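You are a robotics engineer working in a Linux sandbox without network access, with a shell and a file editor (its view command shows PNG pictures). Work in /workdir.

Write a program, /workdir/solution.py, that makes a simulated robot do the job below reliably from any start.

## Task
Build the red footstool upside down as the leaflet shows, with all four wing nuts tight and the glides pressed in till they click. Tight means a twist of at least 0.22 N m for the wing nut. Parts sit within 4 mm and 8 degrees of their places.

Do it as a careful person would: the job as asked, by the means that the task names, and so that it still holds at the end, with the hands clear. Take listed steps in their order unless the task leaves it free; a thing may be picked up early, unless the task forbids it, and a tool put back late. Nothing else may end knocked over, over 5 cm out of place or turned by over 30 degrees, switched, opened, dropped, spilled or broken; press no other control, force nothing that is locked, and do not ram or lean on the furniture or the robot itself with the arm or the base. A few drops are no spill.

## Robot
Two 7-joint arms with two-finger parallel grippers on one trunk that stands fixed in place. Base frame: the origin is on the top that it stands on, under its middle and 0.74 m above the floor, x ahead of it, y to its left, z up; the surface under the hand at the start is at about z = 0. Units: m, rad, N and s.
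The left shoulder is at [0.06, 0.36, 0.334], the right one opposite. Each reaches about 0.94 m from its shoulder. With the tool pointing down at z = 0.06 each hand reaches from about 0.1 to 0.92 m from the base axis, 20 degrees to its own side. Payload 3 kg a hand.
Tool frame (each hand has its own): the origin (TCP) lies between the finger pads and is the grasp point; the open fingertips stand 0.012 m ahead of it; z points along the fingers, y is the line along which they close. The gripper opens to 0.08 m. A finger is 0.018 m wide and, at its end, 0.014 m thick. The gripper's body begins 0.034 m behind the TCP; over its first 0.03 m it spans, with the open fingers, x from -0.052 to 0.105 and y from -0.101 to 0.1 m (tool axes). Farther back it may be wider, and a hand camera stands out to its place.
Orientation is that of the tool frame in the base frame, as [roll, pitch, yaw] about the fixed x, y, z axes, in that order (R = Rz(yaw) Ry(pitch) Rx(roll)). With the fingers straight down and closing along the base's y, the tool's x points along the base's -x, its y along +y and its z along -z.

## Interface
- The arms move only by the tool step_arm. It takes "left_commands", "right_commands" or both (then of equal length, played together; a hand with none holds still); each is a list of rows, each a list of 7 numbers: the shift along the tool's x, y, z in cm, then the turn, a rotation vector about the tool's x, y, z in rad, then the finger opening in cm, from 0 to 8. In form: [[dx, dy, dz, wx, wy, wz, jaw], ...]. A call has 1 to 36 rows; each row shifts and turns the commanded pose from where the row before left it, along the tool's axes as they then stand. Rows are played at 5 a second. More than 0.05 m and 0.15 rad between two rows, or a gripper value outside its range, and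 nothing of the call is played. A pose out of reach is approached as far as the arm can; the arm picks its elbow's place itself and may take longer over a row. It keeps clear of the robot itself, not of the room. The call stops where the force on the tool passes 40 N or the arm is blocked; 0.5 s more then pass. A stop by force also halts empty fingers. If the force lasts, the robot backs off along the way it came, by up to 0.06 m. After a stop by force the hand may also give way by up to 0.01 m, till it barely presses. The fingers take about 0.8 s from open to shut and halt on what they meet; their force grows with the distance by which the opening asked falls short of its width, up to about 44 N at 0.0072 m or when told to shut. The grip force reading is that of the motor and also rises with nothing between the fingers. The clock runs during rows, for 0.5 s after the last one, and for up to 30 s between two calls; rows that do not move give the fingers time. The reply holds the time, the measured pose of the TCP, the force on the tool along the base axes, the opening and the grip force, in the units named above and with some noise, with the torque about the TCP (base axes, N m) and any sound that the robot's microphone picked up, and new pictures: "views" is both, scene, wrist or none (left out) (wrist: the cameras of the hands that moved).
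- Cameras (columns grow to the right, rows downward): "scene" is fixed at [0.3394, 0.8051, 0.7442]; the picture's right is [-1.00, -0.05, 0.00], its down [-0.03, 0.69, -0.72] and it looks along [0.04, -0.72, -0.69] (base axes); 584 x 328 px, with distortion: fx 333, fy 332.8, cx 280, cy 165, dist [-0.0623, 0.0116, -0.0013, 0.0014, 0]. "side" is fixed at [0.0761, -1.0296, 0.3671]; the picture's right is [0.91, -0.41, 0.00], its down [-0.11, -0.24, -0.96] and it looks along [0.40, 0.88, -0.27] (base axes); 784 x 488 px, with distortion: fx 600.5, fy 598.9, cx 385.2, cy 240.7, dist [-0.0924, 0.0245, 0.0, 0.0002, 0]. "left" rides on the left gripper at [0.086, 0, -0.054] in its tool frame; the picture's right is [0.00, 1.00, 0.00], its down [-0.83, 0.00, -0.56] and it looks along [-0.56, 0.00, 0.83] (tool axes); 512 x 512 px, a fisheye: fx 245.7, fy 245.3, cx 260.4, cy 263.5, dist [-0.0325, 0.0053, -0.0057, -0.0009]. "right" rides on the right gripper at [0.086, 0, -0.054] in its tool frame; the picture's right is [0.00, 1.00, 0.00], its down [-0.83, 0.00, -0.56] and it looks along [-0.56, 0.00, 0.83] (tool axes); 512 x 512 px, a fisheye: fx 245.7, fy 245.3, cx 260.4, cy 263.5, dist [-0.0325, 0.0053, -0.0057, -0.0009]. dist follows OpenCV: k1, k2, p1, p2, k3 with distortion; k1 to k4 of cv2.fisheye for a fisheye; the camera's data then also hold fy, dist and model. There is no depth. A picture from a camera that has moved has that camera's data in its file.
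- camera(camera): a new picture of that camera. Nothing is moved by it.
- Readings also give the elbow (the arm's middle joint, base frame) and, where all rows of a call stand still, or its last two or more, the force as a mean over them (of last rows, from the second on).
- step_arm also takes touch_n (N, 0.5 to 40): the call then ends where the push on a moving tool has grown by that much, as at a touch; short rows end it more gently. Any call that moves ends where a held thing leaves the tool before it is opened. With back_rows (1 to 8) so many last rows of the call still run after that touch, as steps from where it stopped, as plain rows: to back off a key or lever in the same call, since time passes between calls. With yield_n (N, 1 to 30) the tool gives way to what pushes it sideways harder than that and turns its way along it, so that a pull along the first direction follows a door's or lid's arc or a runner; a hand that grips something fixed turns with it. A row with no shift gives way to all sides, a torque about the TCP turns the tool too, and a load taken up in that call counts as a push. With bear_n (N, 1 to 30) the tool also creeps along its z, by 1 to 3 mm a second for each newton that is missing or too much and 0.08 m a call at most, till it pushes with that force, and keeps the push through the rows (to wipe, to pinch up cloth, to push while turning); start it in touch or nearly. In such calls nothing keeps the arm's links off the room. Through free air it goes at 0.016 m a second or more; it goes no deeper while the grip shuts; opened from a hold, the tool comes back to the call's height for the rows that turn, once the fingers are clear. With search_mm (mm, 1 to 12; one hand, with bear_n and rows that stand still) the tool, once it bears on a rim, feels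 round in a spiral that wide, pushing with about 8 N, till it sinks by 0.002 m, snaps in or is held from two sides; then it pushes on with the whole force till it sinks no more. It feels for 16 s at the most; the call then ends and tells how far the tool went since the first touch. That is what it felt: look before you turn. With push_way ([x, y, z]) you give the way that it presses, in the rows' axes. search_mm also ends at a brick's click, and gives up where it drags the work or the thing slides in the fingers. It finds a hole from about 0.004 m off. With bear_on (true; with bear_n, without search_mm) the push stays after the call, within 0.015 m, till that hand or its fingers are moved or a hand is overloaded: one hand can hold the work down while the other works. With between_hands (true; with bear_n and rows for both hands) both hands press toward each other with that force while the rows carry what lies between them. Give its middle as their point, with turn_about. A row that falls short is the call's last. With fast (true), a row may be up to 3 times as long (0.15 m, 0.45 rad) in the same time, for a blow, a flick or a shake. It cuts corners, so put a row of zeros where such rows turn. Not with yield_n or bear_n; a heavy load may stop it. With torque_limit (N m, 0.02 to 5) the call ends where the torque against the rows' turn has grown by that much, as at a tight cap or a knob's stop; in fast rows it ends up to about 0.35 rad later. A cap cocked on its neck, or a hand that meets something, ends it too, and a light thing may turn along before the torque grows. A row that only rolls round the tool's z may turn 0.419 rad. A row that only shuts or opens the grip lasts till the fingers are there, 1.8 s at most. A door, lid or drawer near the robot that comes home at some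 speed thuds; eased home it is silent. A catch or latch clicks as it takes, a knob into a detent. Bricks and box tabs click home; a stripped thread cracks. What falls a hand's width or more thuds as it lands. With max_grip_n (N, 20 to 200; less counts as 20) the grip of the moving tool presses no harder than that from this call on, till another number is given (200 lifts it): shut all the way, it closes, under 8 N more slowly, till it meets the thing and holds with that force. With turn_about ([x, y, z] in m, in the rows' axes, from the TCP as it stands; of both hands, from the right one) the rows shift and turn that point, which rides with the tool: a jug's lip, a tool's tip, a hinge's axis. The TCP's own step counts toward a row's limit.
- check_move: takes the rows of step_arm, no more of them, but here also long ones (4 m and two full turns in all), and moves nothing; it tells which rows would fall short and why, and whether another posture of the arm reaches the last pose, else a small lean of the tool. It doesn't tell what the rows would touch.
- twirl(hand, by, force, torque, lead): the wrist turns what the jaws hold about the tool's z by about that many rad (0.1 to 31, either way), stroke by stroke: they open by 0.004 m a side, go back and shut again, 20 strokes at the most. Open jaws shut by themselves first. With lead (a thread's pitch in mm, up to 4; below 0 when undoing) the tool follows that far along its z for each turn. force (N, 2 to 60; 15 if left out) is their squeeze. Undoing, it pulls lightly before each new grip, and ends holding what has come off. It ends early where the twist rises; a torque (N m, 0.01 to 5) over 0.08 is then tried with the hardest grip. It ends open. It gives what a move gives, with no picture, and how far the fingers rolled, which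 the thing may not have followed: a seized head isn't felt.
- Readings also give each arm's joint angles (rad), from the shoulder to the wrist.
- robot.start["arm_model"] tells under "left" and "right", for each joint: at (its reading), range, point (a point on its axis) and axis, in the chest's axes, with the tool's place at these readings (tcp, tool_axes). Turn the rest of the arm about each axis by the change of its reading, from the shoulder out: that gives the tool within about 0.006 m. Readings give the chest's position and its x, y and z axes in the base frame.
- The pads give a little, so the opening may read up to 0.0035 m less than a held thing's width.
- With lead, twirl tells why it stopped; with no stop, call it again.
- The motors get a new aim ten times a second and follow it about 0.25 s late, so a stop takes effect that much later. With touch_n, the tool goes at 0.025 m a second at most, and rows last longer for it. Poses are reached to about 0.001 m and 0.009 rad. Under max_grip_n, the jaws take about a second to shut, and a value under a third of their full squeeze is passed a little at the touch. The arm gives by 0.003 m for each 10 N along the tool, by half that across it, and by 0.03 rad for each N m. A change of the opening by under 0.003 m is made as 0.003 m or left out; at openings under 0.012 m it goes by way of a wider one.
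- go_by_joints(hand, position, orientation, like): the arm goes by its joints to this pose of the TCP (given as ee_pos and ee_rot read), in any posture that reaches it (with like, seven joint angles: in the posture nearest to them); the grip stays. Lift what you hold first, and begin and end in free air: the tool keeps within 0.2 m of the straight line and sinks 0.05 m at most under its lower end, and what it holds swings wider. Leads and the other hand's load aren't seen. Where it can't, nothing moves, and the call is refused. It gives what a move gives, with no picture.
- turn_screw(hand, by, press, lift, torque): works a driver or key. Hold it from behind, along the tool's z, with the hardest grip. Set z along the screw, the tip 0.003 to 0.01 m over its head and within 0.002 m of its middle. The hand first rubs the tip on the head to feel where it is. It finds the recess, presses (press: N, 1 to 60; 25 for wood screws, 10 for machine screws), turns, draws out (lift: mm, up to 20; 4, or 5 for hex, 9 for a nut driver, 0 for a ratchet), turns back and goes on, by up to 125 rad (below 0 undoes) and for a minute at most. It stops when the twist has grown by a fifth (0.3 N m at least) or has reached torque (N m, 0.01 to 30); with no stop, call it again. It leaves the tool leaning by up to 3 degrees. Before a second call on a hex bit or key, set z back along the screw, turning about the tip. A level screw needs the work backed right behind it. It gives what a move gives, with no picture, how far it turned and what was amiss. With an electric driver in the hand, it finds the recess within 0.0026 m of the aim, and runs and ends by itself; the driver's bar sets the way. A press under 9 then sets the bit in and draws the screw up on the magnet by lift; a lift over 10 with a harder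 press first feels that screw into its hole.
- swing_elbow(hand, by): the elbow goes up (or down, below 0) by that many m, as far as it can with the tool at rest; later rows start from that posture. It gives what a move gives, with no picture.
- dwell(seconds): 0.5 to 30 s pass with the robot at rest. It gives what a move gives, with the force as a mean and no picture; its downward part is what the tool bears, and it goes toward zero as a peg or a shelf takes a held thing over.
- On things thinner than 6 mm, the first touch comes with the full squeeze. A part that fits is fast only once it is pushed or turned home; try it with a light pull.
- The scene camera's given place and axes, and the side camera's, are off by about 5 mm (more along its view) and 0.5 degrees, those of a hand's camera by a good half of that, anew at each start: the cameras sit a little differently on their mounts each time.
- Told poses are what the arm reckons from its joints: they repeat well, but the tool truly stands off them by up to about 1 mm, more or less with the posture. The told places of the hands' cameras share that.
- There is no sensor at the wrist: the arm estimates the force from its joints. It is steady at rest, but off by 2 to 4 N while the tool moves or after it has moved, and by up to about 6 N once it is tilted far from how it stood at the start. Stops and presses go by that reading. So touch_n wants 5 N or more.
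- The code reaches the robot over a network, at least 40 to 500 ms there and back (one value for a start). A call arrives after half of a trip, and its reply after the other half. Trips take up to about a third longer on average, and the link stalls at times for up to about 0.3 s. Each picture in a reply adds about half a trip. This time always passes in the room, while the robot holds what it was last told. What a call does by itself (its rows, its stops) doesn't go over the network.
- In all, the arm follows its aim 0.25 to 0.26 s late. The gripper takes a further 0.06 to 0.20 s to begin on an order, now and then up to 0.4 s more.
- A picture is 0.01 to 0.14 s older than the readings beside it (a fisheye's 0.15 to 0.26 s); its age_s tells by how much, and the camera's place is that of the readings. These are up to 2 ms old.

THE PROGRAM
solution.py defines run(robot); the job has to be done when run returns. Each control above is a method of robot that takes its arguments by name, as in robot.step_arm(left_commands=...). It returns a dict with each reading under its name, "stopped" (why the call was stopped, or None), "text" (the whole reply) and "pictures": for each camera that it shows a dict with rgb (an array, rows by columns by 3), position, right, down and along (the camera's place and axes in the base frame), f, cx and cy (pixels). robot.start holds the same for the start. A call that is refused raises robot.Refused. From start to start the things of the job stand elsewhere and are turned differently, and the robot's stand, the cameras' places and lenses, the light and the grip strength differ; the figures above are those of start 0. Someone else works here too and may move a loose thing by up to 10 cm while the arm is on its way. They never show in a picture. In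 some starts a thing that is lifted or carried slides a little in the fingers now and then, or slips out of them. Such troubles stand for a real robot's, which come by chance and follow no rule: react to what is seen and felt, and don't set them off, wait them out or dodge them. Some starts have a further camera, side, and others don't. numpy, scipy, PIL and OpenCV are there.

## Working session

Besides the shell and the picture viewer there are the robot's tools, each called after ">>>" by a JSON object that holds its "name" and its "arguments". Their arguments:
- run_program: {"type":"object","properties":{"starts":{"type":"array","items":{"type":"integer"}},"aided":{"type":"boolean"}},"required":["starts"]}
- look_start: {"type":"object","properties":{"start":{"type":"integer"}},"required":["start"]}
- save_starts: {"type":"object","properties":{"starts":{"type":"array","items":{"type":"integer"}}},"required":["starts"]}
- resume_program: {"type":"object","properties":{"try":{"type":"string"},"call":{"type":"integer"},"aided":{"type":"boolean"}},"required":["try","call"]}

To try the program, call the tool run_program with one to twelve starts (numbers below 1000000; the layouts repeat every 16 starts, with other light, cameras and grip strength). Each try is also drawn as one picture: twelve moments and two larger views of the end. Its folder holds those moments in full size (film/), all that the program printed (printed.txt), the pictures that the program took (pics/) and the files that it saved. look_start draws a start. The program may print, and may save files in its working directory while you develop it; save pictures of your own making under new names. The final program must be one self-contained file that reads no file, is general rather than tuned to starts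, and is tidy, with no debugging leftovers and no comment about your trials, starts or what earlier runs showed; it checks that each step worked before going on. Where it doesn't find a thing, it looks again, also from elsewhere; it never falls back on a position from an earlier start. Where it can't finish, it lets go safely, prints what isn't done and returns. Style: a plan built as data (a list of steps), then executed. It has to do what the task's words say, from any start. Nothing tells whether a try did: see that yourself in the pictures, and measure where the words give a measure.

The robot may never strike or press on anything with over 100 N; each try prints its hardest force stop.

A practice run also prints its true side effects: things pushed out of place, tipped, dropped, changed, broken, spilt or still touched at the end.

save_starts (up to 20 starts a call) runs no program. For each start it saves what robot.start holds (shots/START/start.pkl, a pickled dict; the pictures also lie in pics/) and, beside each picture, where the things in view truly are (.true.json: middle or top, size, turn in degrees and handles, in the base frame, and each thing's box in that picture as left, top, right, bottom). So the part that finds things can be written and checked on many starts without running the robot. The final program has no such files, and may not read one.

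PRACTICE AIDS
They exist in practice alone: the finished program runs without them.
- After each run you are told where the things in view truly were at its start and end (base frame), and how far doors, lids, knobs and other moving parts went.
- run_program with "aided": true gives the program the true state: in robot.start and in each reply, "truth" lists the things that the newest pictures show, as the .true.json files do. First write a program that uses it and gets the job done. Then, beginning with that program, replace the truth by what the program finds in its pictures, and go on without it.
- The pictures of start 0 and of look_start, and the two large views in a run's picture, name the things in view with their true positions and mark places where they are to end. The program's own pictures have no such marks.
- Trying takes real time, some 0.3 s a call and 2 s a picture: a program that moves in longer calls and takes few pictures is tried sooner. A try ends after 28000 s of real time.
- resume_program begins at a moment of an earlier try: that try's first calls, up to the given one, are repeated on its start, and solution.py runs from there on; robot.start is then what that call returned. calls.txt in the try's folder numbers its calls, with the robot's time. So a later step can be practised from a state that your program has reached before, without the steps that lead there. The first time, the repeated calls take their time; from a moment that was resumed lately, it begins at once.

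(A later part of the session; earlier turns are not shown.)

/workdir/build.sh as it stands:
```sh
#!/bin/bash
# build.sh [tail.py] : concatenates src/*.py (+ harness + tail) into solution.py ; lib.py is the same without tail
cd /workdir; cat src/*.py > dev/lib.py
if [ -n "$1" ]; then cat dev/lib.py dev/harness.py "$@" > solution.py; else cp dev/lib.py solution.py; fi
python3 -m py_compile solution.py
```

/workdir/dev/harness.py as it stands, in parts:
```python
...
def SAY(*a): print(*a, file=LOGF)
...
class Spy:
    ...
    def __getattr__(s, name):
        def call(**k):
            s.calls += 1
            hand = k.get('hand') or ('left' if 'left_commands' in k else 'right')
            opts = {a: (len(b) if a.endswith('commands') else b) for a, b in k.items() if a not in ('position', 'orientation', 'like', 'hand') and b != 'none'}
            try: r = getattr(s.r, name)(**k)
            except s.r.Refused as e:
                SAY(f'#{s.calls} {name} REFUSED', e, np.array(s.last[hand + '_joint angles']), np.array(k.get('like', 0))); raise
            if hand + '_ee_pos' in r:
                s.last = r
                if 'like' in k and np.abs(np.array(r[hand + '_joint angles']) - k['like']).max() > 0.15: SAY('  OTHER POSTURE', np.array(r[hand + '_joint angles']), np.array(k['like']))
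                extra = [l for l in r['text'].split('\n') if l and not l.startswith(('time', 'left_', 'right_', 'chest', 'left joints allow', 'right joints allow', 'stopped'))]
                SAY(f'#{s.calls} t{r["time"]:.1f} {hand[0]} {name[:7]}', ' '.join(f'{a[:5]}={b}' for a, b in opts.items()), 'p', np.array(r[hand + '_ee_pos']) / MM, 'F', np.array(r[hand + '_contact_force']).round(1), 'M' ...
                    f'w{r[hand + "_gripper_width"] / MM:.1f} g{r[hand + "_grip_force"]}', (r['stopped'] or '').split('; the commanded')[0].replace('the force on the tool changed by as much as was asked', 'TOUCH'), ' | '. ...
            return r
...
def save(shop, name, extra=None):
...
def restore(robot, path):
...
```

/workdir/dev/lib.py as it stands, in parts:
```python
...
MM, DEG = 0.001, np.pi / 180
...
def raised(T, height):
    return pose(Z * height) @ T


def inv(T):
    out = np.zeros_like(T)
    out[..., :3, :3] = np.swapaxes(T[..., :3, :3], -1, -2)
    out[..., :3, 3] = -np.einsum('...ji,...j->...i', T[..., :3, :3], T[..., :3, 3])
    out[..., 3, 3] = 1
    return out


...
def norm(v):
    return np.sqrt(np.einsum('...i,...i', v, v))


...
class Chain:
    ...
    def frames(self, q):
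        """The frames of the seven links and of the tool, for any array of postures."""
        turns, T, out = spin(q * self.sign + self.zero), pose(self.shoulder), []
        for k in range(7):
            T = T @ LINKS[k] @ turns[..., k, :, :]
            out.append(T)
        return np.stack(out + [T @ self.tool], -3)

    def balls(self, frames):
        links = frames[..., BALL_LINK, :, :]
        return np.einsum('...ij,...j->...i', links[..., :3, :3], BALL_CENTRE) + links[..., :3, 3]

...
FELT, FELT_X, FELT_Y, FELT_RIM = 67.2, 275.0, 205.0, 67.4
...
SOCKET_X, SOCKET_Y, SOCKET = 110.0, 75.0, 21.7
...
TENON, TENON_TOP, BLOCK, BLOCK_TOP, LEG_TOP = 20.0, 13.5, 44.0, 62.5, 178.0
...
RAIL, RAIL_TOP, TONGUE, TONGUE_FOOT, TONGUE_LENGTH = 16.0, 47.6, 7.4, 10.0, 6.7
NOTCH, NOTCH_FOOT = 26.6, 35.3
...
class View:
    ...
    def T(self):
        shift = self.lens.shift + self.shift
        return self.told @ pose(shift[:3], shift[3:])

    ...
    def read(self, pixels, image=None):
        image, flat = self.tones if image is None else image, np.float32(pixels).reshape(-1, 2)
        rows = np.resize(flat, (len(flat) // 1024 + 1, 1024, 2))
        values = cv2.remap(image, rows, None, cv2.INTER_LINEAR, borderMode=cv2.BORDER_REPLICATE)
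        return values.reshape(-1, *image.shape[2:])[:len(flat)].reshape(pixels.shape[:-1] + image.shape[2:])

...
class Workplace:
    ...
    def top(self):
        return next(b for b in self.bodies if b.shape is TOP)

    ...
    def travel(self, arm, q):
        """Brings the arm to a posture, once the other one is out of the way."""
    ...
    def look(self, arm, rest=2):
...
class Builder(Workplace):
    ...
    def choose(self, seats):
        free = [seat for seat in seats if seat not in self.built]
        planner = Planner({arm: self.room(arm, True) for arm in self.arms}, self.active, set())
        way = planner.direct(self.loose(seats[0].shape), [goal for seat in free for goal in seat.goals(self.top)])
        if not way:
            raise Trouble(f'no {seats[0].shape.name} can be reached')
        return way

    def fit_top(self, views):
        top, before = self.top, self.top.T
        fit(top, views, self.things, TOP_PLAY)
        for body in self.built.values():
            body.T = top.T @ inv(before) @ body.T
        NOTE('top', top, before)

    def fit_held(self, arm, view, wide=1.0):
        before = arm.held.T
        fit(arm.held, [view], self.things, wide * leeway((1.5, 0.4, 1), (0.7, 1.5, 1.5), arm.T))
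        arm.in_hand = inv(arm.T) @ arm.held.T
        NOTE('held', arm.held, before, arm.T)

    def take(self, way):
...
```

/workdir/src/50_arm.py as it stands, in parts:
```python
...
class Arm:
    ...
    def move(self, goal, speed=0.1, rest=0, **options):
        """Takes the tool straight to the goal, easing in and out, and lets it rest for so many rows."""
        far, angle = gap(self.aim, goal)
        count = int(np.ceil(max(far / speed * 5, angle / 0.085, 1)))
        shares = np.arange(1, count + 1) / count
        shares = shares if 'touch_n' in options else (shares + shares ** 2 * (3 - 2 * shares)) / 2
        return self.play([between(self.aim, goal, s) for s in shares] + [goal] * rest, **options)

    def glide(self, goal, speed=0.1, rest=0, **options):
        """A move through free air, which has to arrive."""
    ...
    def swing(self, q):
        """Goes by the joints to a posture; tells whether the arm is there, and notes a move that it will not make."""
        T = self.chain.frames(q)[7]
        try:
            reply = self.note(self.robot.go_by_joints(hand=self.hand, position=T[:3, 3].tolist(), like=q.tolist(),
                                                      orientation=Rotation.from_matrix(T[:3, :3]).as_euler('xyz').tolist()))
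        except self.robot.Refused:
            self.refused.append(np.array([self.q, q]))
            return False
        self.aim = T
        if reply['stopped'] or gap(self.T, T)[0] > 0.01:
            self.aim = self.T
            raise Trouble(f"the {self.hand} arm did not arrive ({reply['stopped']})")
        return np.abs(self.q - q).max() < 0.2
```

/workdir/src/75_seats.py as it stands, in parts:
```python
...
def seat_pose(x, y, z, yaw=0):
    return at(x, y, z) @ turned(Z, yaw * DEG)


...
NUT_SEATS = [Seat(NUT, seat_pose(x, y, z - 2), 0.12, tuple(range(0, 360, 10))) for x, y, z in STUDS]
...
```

```bash
cd /workdir && cat src/80_job.py src/75_seats.py; ls runs/014_start14/*.pkl | sed 's/.*\///' | tr '\n' ' '
```

```text
# ---------------------------------------------------------------- taking parts and setting them in

TOP_PLAY = leeway((1.5, 1.5, 0.7), (0.2, 0.2, 0.4))


class Builder(Workplace):
    """Moves parts from the table into the stool."""

    def choose(self, seats):
        free = [seat for seat in seats if seat not in self.built]
        planner = Planner({arm: self.room(arm, True) for arm in self.arms}, self.active, set())
        way = planner.direct(self.loose(seats[0].shape), [goal for seat in free for goal in seat.goals(self.top)])
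        if not way:
            raise Trouble(f'no {seats[0].shape.name} can be reached')
        return way

    def fit_top(self, views):
        top, before = self.top, self.top.T
        fit(top, views, self.things, TOP_PLAY)
        for body in self.built.values():
            body.T = top.T @ inv(before) @ body.T
        NOTE('top', top, before)

    def fit_held(self, arm, view, wide=1.0):
        before = arm.held.T
        fit(arm.held, [view], self.things, wide * leeway((1.5, 0.4, 1), (0.7, 1.5, 1.5), arm.T))
        arm.in_hand = inv(arm.T) @ arm.held.T
        NOTE('held', arm.held, before, arm.T)

    def take(self, way):
        arm, body, grasp = way.arm, way.body, way.grasp
        arm.fingers(grasp.width + SPARE)
        self.travel(arm, way.over_part)
        view, before = self.look(arm), body.T
        fit(body, [view], self.things, ON_TABLE if on_table(body) else ANYHOW)
        NOTE('part', body, before)
        T = body.T @ grasp.T
        arm.glide(raised(T, 0.03))
        if arm.move(T, 0.025, 1, touch_n=10)['stopped']:
            raise Trouble('touched')
        arm.fingers(0)
        arm.held, arm.in_hand = body, inv(arm.T) @ body.T
        arm.glide(raised(arm.aim, HOVER))
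        self.fit_held(arm, self.look(arm))

    def place(self, way):
        arm, body, seat = way.arm, way.body, way.goal.seat
        in_top = inv(self.top.T) @ way.goal.T
        self.travel(arm, way.over_goal)
        view = self.look(arm)
        self.fit_held(arm, view)
        self.fit_top([view])
        arm.glide(raised(self.top.T @ in_top, seat.depth + 0.01) @ inv(arm.in_hand), 0.05)
        view = self.look(arm, 1)
        self.fit_held(arm, view)
        self.fit_top([view])
        goal = self.top.T @ in_top @ inv(arm.in_hand)
        arm.glide(raised(goal, seat.depth + 0.005), 0.02)
        arm.move(raised(goal, seat.slide or -0.003), 0.015, touch_n=8)
        self.look(arm, 1)
        SAY('depth', (arm.T[:3, 3] - goal[:3, 3]) / MM)
        arm.held = None
        arm.fingers(way.grasp.width + LET_GO)
        self.built[seat] = body
        arm.glide(raised(arm.aim, seat.high - seat.slide))
        body.T = self.top.T @ in_top
        view, before = self.look(arm), self.top.T @ in_top
        self.fit_top([view])
        fit(body, [view], self.things, leeway(1.5, 1.5))
        NOTE('seated', body, self.top.T @ in_top)
def NOTE(*a): pass
def SAY(*a): pass


# ---------------------------------------------------------------- where the parts go, in the top's frame

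@dataclass(eq=False)
class Seat:
    """A place in the stool: the part that it takes, its pose there, and from how far above it is lowered."""
    shape: Shape
    T: np.ndarray
    high: float
    turns: tuple = (0, 180)
    slide: float = 0.0
    depth: float = 0.014

    def goals(self, top):
        return [Goal(top.T @ self.T @ turned(Z, a * DEG), self.high, 0.0, self.slide, self) for a in self.turns]


def seat_pose(x, y, z, yaw=0):
    return at(x, y, z) @ turned(Z, yaw * DEG)


LEG_FOOT = FELT - TENON_TOP
LEG_SEATS = [Seat(LEG, seat_pose(i * SOCKET_X, j * SOCKET_Y, LEG_FOOT, yaw), 0.04, (0,))
             for i, j, yaw in ((-1, -1, 0), (1, -1, 90), (1, 1, 180), (-1, 1, 270))]
LONG_RAIL_SEATS = [Seat(LONG_RAIL, seat_pose(0, s * SOCKET_Y, FELT), 0.18, depth=0.05) for s in (-1, 1)]
NOTCHED_RAIL_SEATS = [Seat(NOTCHED_RAIL, seat_pose(s * SOCKET_X, 0, FELT, 90), 0.18, slide=0.033, depth=0.05) for s in (-1, 1)]
LONG_CLEAT_SEATS = [Seat(LONG_CLEAT, seat_pose(0, 0, FELT + NOTCH_FOOT), 0.14, depth=0.025)]
SHORT_CLEAT_SEATS = [Seat(SHORT_CLEAT, seat_pose(0, 0, FELT + RAIL_TOP, 90), 0.13, depth=0.025)]
NUT_SEATS = [Seat(NUT, seat_pose(x, y, z - 2), 0.12, tuple(range(0, 360, 10))) for x, y, z in STUDS]
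GLIDE_SEATS = [Seat(GLIDE, seat_pose(i * SOCKET_X, j * SOCKET_Y, LEG_FOOT + LEG_TOP - STEM_TOP), 0.035, tuple(range(0, 360, 30)), 0.008) for i, j in CORNERS]
lcleat0.pkl leg0.pkl leg1.pkl leg2.pkl leg3.pkl long0.pkl long1.pkl notched0.pkl notched1.pkl survey.pkl v10.pkl v100.pkl v103.pkl v108.pkl v113.pkl v116.pkl v118.pkl v12.pkl v121.pkl v124.pkl v128.pkl v133.pkl v137.pkl v139.pkl v142.pkl v145.pkl v149.pkl v15.pkl v154.pkl v157.pkl v159.pkl v162.pkl v165.pkl v169.pkl v17.pkl v174.pkl v177.pkl v179.pkl v182.pkl v185.pkl v19.pkl v192.pkl v197.pkl v200.pkl v202.pkl v205.pkl v208.pkl v21.pkl v212.pkl v217.pkl v23.pkl v27.pkl v32.pkl v35.pkl v37.pkl v4.pkl v40.pkl v44.pkl v48.pkl v53.pkl v56.pkl v58.pkl v6.pkl v61.pkl v64.pkl v68.pkl v73.pkl v75.pkl v77.pkl v8.pkl v80.pkl v84.pkl v88.pkl v93.pkl v95.pkl v97.pkl 
```

```bash
cd /workdir
python3 - <<'EOF'
s=open('src/50_arm.py').read()
s=s.replace("        return np.abs(self.q - q).max() < 0.2\n","        return norm(np.subtract(*self.chain.balls(self.chain.frames(np.array([self.q, q]))))).max() < 0.03\n")
open('src/50_arm.py','w').write(s)
s=open('dev/harness.py').read()
s=s.replace("np.abs(np.array(r[hand + '_joint angles']) - k['like']).max() > 0.15","np.abs(np.array(r[hand + '_joint angles']) - k['like'])[[1, 3, 5]].max() > 0.1")
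open('dev/harness.py','w').write(s)
s=open('src/75_seats.py').read()
s=s.replace("LEG_FOOT = FELT - TENON_TOP","LEG_FOOT, RAIL_FOOT = 55.0, 68.0").replace("s * SOCKET_Y, FELT)","s * SOCKET_Y, RAIL_FOOT)").replace("0, FELT, 90)","0, RAIL_FOOT, 90)").replace("FELT + NOTCH_FOOT","RAIL_FOOT + 36").replace("FELT + RAIL_TOP","RAIL_FOOT + 48")
s=s.replace("seat_pose(x, y, z - 2), 0.12, tuple(range(0, 360, 10)))","seat_pose(x, y, z - 2), 0.12, (0, 180, 96, 84, 264, 276))")
open('src/75_seats.py','w').write(s)
EOF
cat > dev/t3.py <<'EOF'

def run(robot):
    try:
        shop, _ = restore(robot, '/workdir/runs/014_start14/lcleat0.pkl')
        for s in NUT_SEATS: s.turns = (84, 96, 264, 276)
        way = shop.choose(NUT_SEATS[:2]); arm = way.arm
        SAY(way.grasp.T[:3], way.goal.T[:3])
        shop.take(way)
        in_top = inv(shop.top.T) @ way.goal.T
        shop.travel(arm, way.over_goal)
        view = shop.look(arm); shop.fit_held(arm, view); shop.fit_top([view])
        for h in (0.03, 0.008):
            arm.glide(raised(shop.top.T @ in_top, h) @ inv(arm.in_hand), 0.05)
            view = shop.look(arm); shop.fit_held(arm, view); shop.fit_top([view])
        save(shop, 'over', (in_top, shop.arms.index(arm)))
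        goal = shop.top.T @ in_top @ inv(arm.in_hand)
        arm.glide(raised(goal, 0.006), 0.02)
        arm.move(raised(goal, -0.012), 0.005, touch_n=5)
        SAY('nut foot', arm.held.T[:3, 3] / MM, 'stud', (shop.top.T @ in_top)[:3, 3] / MM + (0, 0, 2))
        shop.look(arm)
        save(shop, 'on', (in_top, shop.arms.index(arm)))
    except Exception:
        SAY(traceback.format_exc())
EOF
./build.sh dev/t3.py
```

```text
(no output)
```

>>> {"name": "resume_program", "arguments": {"try": "014_start14", "call": 208}}

```text
start 14: the program ran to its end; ended at 402 s after 22 calls; force stops 0; side effects: wstool nut0 is still touched; picture: runs/015_start14/film.png
truly, at the start (base frame, m): padded footstool top middle [0.372, 0.005, 0.069], turned -89.0 degrees; turned leg middle [0.609, 0.327, 0.089], turned -161.0 degrees; turned leg middle [0.469, 0.434, 0.089], turned -169.0 degrees; turned leg middle [0.191, 0.445, 0.089], turned -25.0 degrees; turned leg middle [0.534, 0.182, 0.089], turned 85.0 degrees; long rail middle [0.448, -0.252, 0.024], turned -86.0 degrees; long rail middle [0.594, -0.323, 0.024], turned 127.0 degrees; notched rail middle [0.381, -0.293, 0.024], turned 107.0 degrees; notched rail middle [0.464, -0.419, 0.024], turned -63.0 degrees; long cleat middle [0.293, -0.279, 0.006], turned -101.0 degrees; short cleat middle [0.147, -0.157, 0.006], turned 84.0 degrees; wing nut middle [0.186, 0.263, 0.01], turned 135.0 degrees; wing nut middle [0.217, 0.011, 0.01], turned 76.0 degrees; wing nut middle [0.087, 0.128, 0.01], turned -35.0 degrees; wing nut middle [0.271, 0.453, 0.01], turned 169.0 degrees; floor glide middle [0.292, 0.52, 0.011], turned 50.0 degrees
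truly, at the end (base frame, m): padded footstool top middle [0.372, 0.005, 0.069], turned -89.0 degrees; turned leg middle [0.446, 0.117, 0.144], turned -180.0 degrees; turned leg middle [0.449, -0.104, 0.144], turned 91.0 degrees; turned leg middle [0.296, 0.115, 0.144], turned -89.0 degrees; turned leg middle [0.299, -0.106, 0.144], turned 1.0 degrees; long rail middle [0.297, 0.005, 0.092], turned 91.0 degrees; long rail middle [0.447, 0.006, 0.092], turned 91.0 degrees; notched rail middle [0.373, -0.105, 0.092], turned -179.0 degrees; notched rail middle [0.37, 0.116, 0.092], turned 1.0 degrees; long cleat middle [0.372, 0.006, 0.11], turned -89.0 degrees; short cleat middle [0.147, -0.157, 0.006], turned 84.0 degrees; wing nut middle [0.371, 0.063, 0.132], turned -5.0 degrees; wing nut middle [0.217, 0.011, 0.01], turned 76.0 degrees; wing nut middle [0.087, 0.128, 0.01], turned -35.0 degrees; wing nut middle [0.271, 0.453, 0.01], turned 169.0 degrees; floor glide middle [0.292, 0.52, 0.011], turned 50.0 degrees
```

```bash
cd /workdir; cut -c1-190 runs/015_start14/log.txt
```

```text
[[-0.98  0.    0.21  0.  ]
 [ 0.    1.    0.    0.  ]
 [-0.21  0.   -0.98  0.01]] [[ 1.    0.09  0.    0.37]
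 [-0.09  1.    0.    0.06]
 [-0.   -0.    1.    0.12]]
#209 t363.8 r step_ar right=1 p [ 312.2 -752.3  614.5] F [-0.7  1.5 -0.7] M [-0.18  0.06 -0.14] w29.2 g0.1  
#210 t365.9 l go_by_j  p [560.3 228.  464.3] F [ 1.9  0.6 -1.6] M [-0.03  0.19 -0.09] w32.2 g0.1  
#211 t368.9 l go_by_j  p [311.3 752.5 614.7] F [0.2 2.5 1.9] M [-0.11 -0.02 -0.1 ] w32.2 g0.0  
#212 t373.0 r go_by_j  p [599.2 -85.5 487.7] F [-0.6  0.7 -1.4] M [-0.07  0.19 -0.17] w29.2 g0.1  
#213 t375.8 r go_by_j  p [170.7 183.3 249.6] F [-3.2  0.5 -0.1] M [-0.03 -0.22 -0.12] w29.2 g0.1  
#214 t377.5 r go_by_j  p [187.4 262.9  79.3] F [-3.2  0.2 -0.3] M [-0.03 -0.12 -0.07] w29.2 g0.0  
#215 t378.5 r step_ar right=2 views=wrist p [187.3 263.   79.6] F [-3.1  0.2 -0.3] M [-0.04 -0.1  -0.08] w29.2 g0.1  
  part wing nut score 0.85 at [185.49 262.54   0.01] yaw 134.9 tilt 0.0 moved [0.17 1.58 0.  ] [-0.   -0.   -0.38]
#216 t379.6 r step_ar right=2 p [186.1 262.6  44.8] F [-2.2  0.2 -1.1] M [ 0.08  0.04 -0.16] w29.2 g0.0  
#217 t381.6 r step_ar right=7 touch=10 p [185.8 262.5  14.7] F [-1.2  0.2 -0.2] M [-0.04 -0.07 -0.16] w29.2 g0.0  
#218 t382.6 r step_ar right=1 p [185.8 262.5  14.6] F [-1.4  0.3 -0.5] M [-0.05 -0.06 -0.14] w13.6 g35.4  
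#219 t384.0 r step_ar right=4 p [185.7 261.6  79.4] F [-0.4  0.9 -0.3] M [-0.1   0.13 -0.13] w13.6 g35.8  
#220 t385.0 r step_ar right=2 views=wrist p [185.7 262.   79.6] F [-0.5  1.  -0.3] M [-0.11  0.13 -0.13] w13.6 g35.8  
  held wing nut score 0.63 at [184.87 261.91  65.18] yaw 134.4 tilt 0.0 moved [-0.3   0.46 -0.11] [ 0.1  -0.01  0.42]
#221 t387.2 r go_by_j  p [255.4 212.4 309.8] F [-1.3  0.6 -1.5] M [-0.14  0.02 -0.17] w13.6 g35.8  
#222 t390.2 r go_by_j  p [373.4  63.8 258.3] F [-1.3  1.4 -0.5] M [-0.24 -0.07 -0.16] w13.6 g36.1  
#223 t391.2 r step_ar right=2 views=wrist p [373.4  63.9 258.1] F [-2.3  1.8 -2. ] M [-0.29 -0.19 -0.18] w13.6 g36.2  
  held wing nut score 0.67 at [373.92  64.42 243.62] yaw -5.8 tilt 0.2 moved [ 0.02 -0.06  0.05] [-0.04  0.1  -0.08]
  top top score 0.90 at [372.02   5.16   0.23] yaw 90.7 tilt 0.2 moved [-0.19  1.14  0.11] [-0.   -0.04 -0.03]
#224 t393.8 r step_ar right=9 p [371.3  63.2 168.6] F [-1.8  0.9 -0.2] M [-0.16 -0.08 -0.03] w13.6 g36.3  
#225 t394.8 r step_ar right=2 views=wrist p [371.3  63.1 168.5] F [-1.9  1.  -0.1] M [-0.17 -0.1  -0.03] w13.6 g36.1  
  held wing nut score 0.66 at [371.68  63.8  153.98] yaw -5.6 tilt 0.2 moved [0.16 0.16 0.01] [0.05 0.06 0.25]
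  top top score 0.67 at [372.06   5.48   0.21] yaw 90.7 tilt 0.2 moved [ 0.31 -0.04 -0.03] [-0.01 -0.   -0.02]
#226 t396.1 r step_ar right=3 p [371.6  63.5 146.3] F [ 0.1  2.4 -0.5] M [-0.29  0.05 -0.18] w13.6 g36.1  
#227 t397.1 r step_ar right=2 views=wrist p [371.6  63.5 146.5] F [ 0.   2.4 -0.6] M [-0.3   0.04 -0.18] w13.6 g36.1  
  held wing nut score 0.63 at [371.78  64.04 131.89] yaw -5.5 tilt 0.3 moved [ 0.18 -0.18  0.06] [-0.03  0.07 -0.02]
  top top score 0.68 at [372.27   5.29   0.16] yaw 90.7 tilt 0.2 moved [-0.2  -0.19 -0.05] [-0.02 -0.   -0.01]
== saved over at call 227, cpu 3
#228 t398.1 r step_ar right=1 p [371.5  63.3 143.9] F [-0.4  1.  -0.4] M [-0.19  0.13 -0.12] w13.6 g36.2  
#229 t400.7 r step_ar right=19 touch=5 p [371.5  63.3 136.6] F [-0.9 -0.8 -1.4] M [ 0.   -0.01 -0.14] w13.6 g36.1 stopped in row 10 (right hand): TOUCH 
nut foot [371.68  63.84 121.99] stud [371.56  63.78 125.92]
#230 t401.8 r step_ar right=2 views=wrist p [371.5  63.3 136.6] F [-1.1 -0.8 -1.3] M [ 0.01 -0.02 -0.13] w13.6 g35.3  
== saved on at call 230, cpu 3
```

```bash
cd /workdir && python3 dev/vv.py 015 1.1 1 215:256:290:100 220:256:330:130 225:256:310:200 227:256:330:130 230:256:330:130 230
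```

```text
(no output)
```

View /workdir/pics/tmp.png

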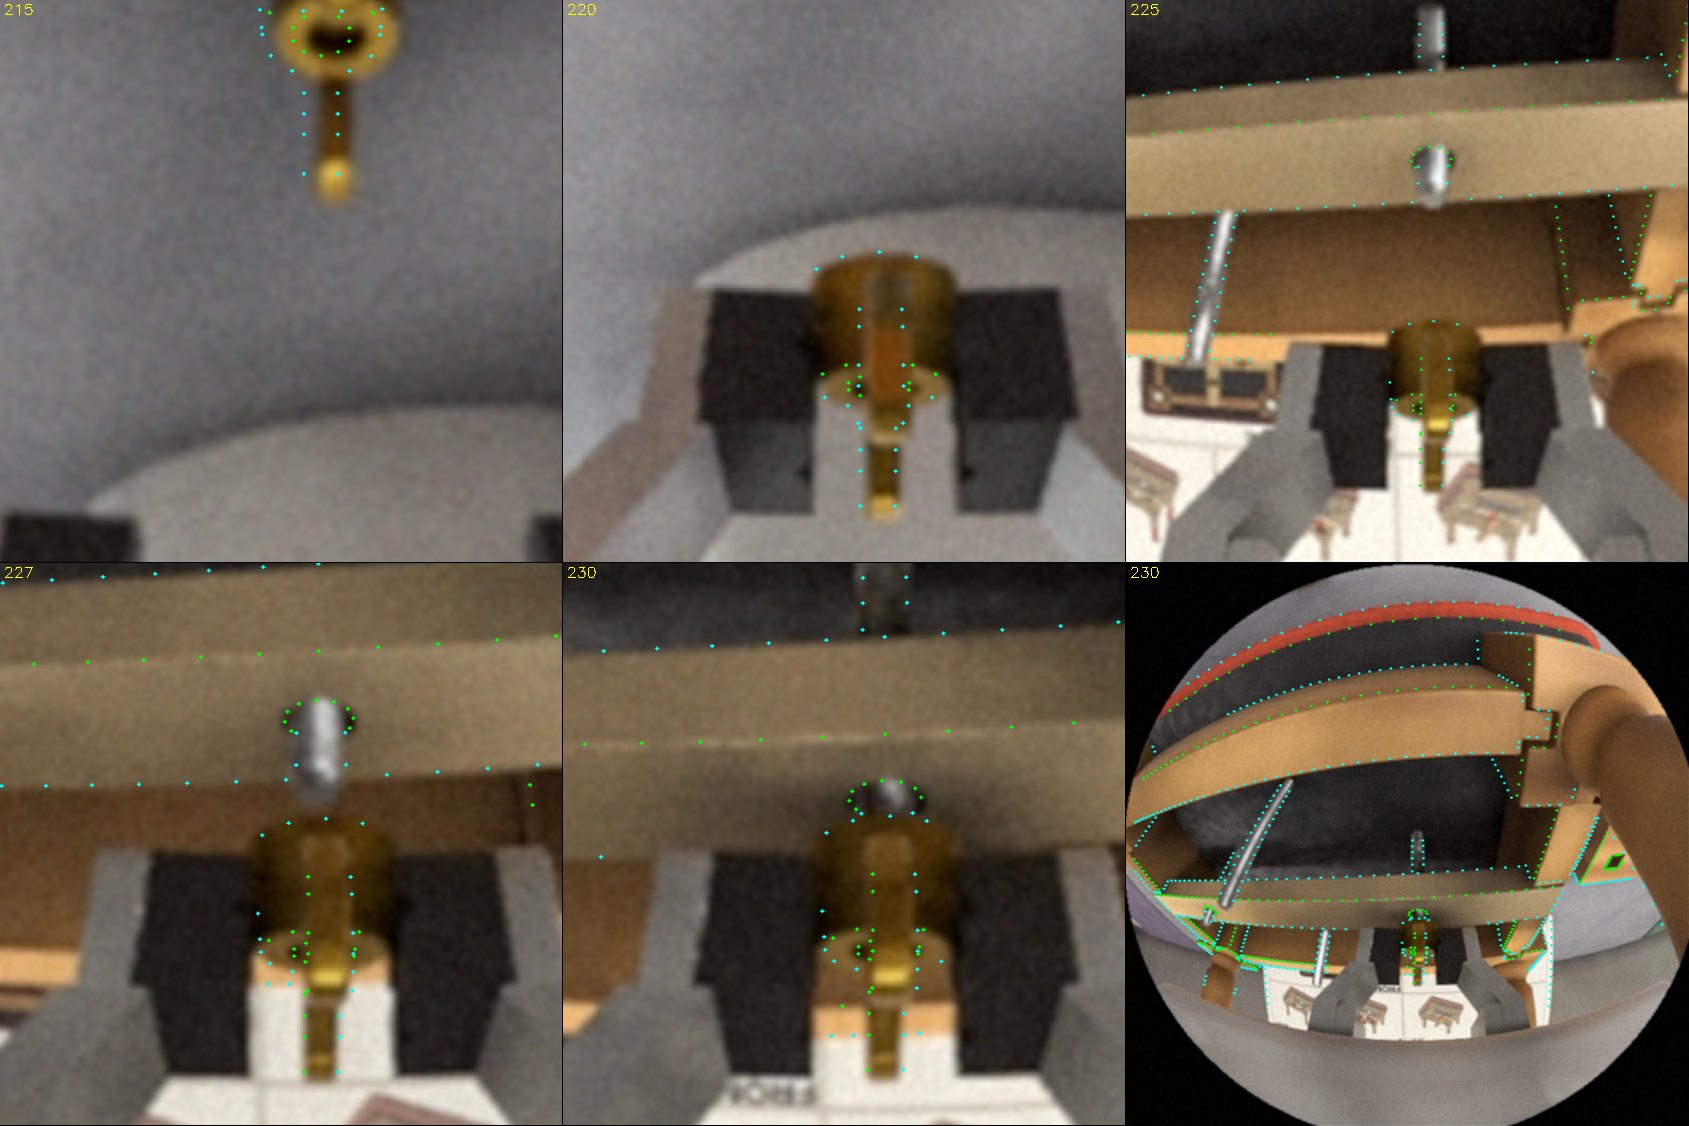

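```bash
cd /workdir; ls; ls src dev runs; wc -l src/*.py; cat build.sh
```

```text
__pycache__
build.sh
data
dev
pics
runs
shots
solution.py
src
start0
dev:
all_detect.sh
ck.py
dims.py
dv.py
fake.py
geo.py
harness.py
lib.py
lib0.py
mont.py
t1.py
t2.py
t3.py
t_detect.py
t_plan.py
t_survey.py
vv.py

runs:
002_start0
003_start0
004_start0
004_start14
004_start15
004_start4
006_start1
007_start0
007_start10
007_start11
007_start12
007_start2
007_start3
007_start4
007_start5
007_start6
007_start7
007_start8
007_start9
008_start13
008_start14
008_start15
008_start17
009_start14
010_start14
011_start14
012_start14
013_start14
014_start14
014_start2
014_start4
015_start14

src:
00_head.py
10_kin.py
20_shapes.py
25_parts.py
30_room.py
40_view.py
45_find.py
50_arm.py
60_plan.py
70_shop.py
75_seats.py
80_job.py
   84 src/00_head.py
   93 src/10_kin.py
  209 src/20_shapes.py
  113 src/25_parts.py
  141 src/30_room.py
  277 src/40_view.py
  209 src/45_find.py
   84 src/50_arm.py
  103 src/60_plan.py
  106 src/70_shop.py
   31 src/75_seats.py
   74 src/80_job.py
 1524 total
#!/bin/bash
# build.sh [tail.py] : concatenates src/*.py (+ harness + tail) into solution.py ; lib.py is the same without tail
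cd /workdir; cat src/*.py > dev/lib.py
if [ -n "$1" ]; then cat dev/lib.py dev/harness.py "$@" > solution.py; else cp dev/lib.py solution.py; fi
python3 -m py_compile solution.py
```

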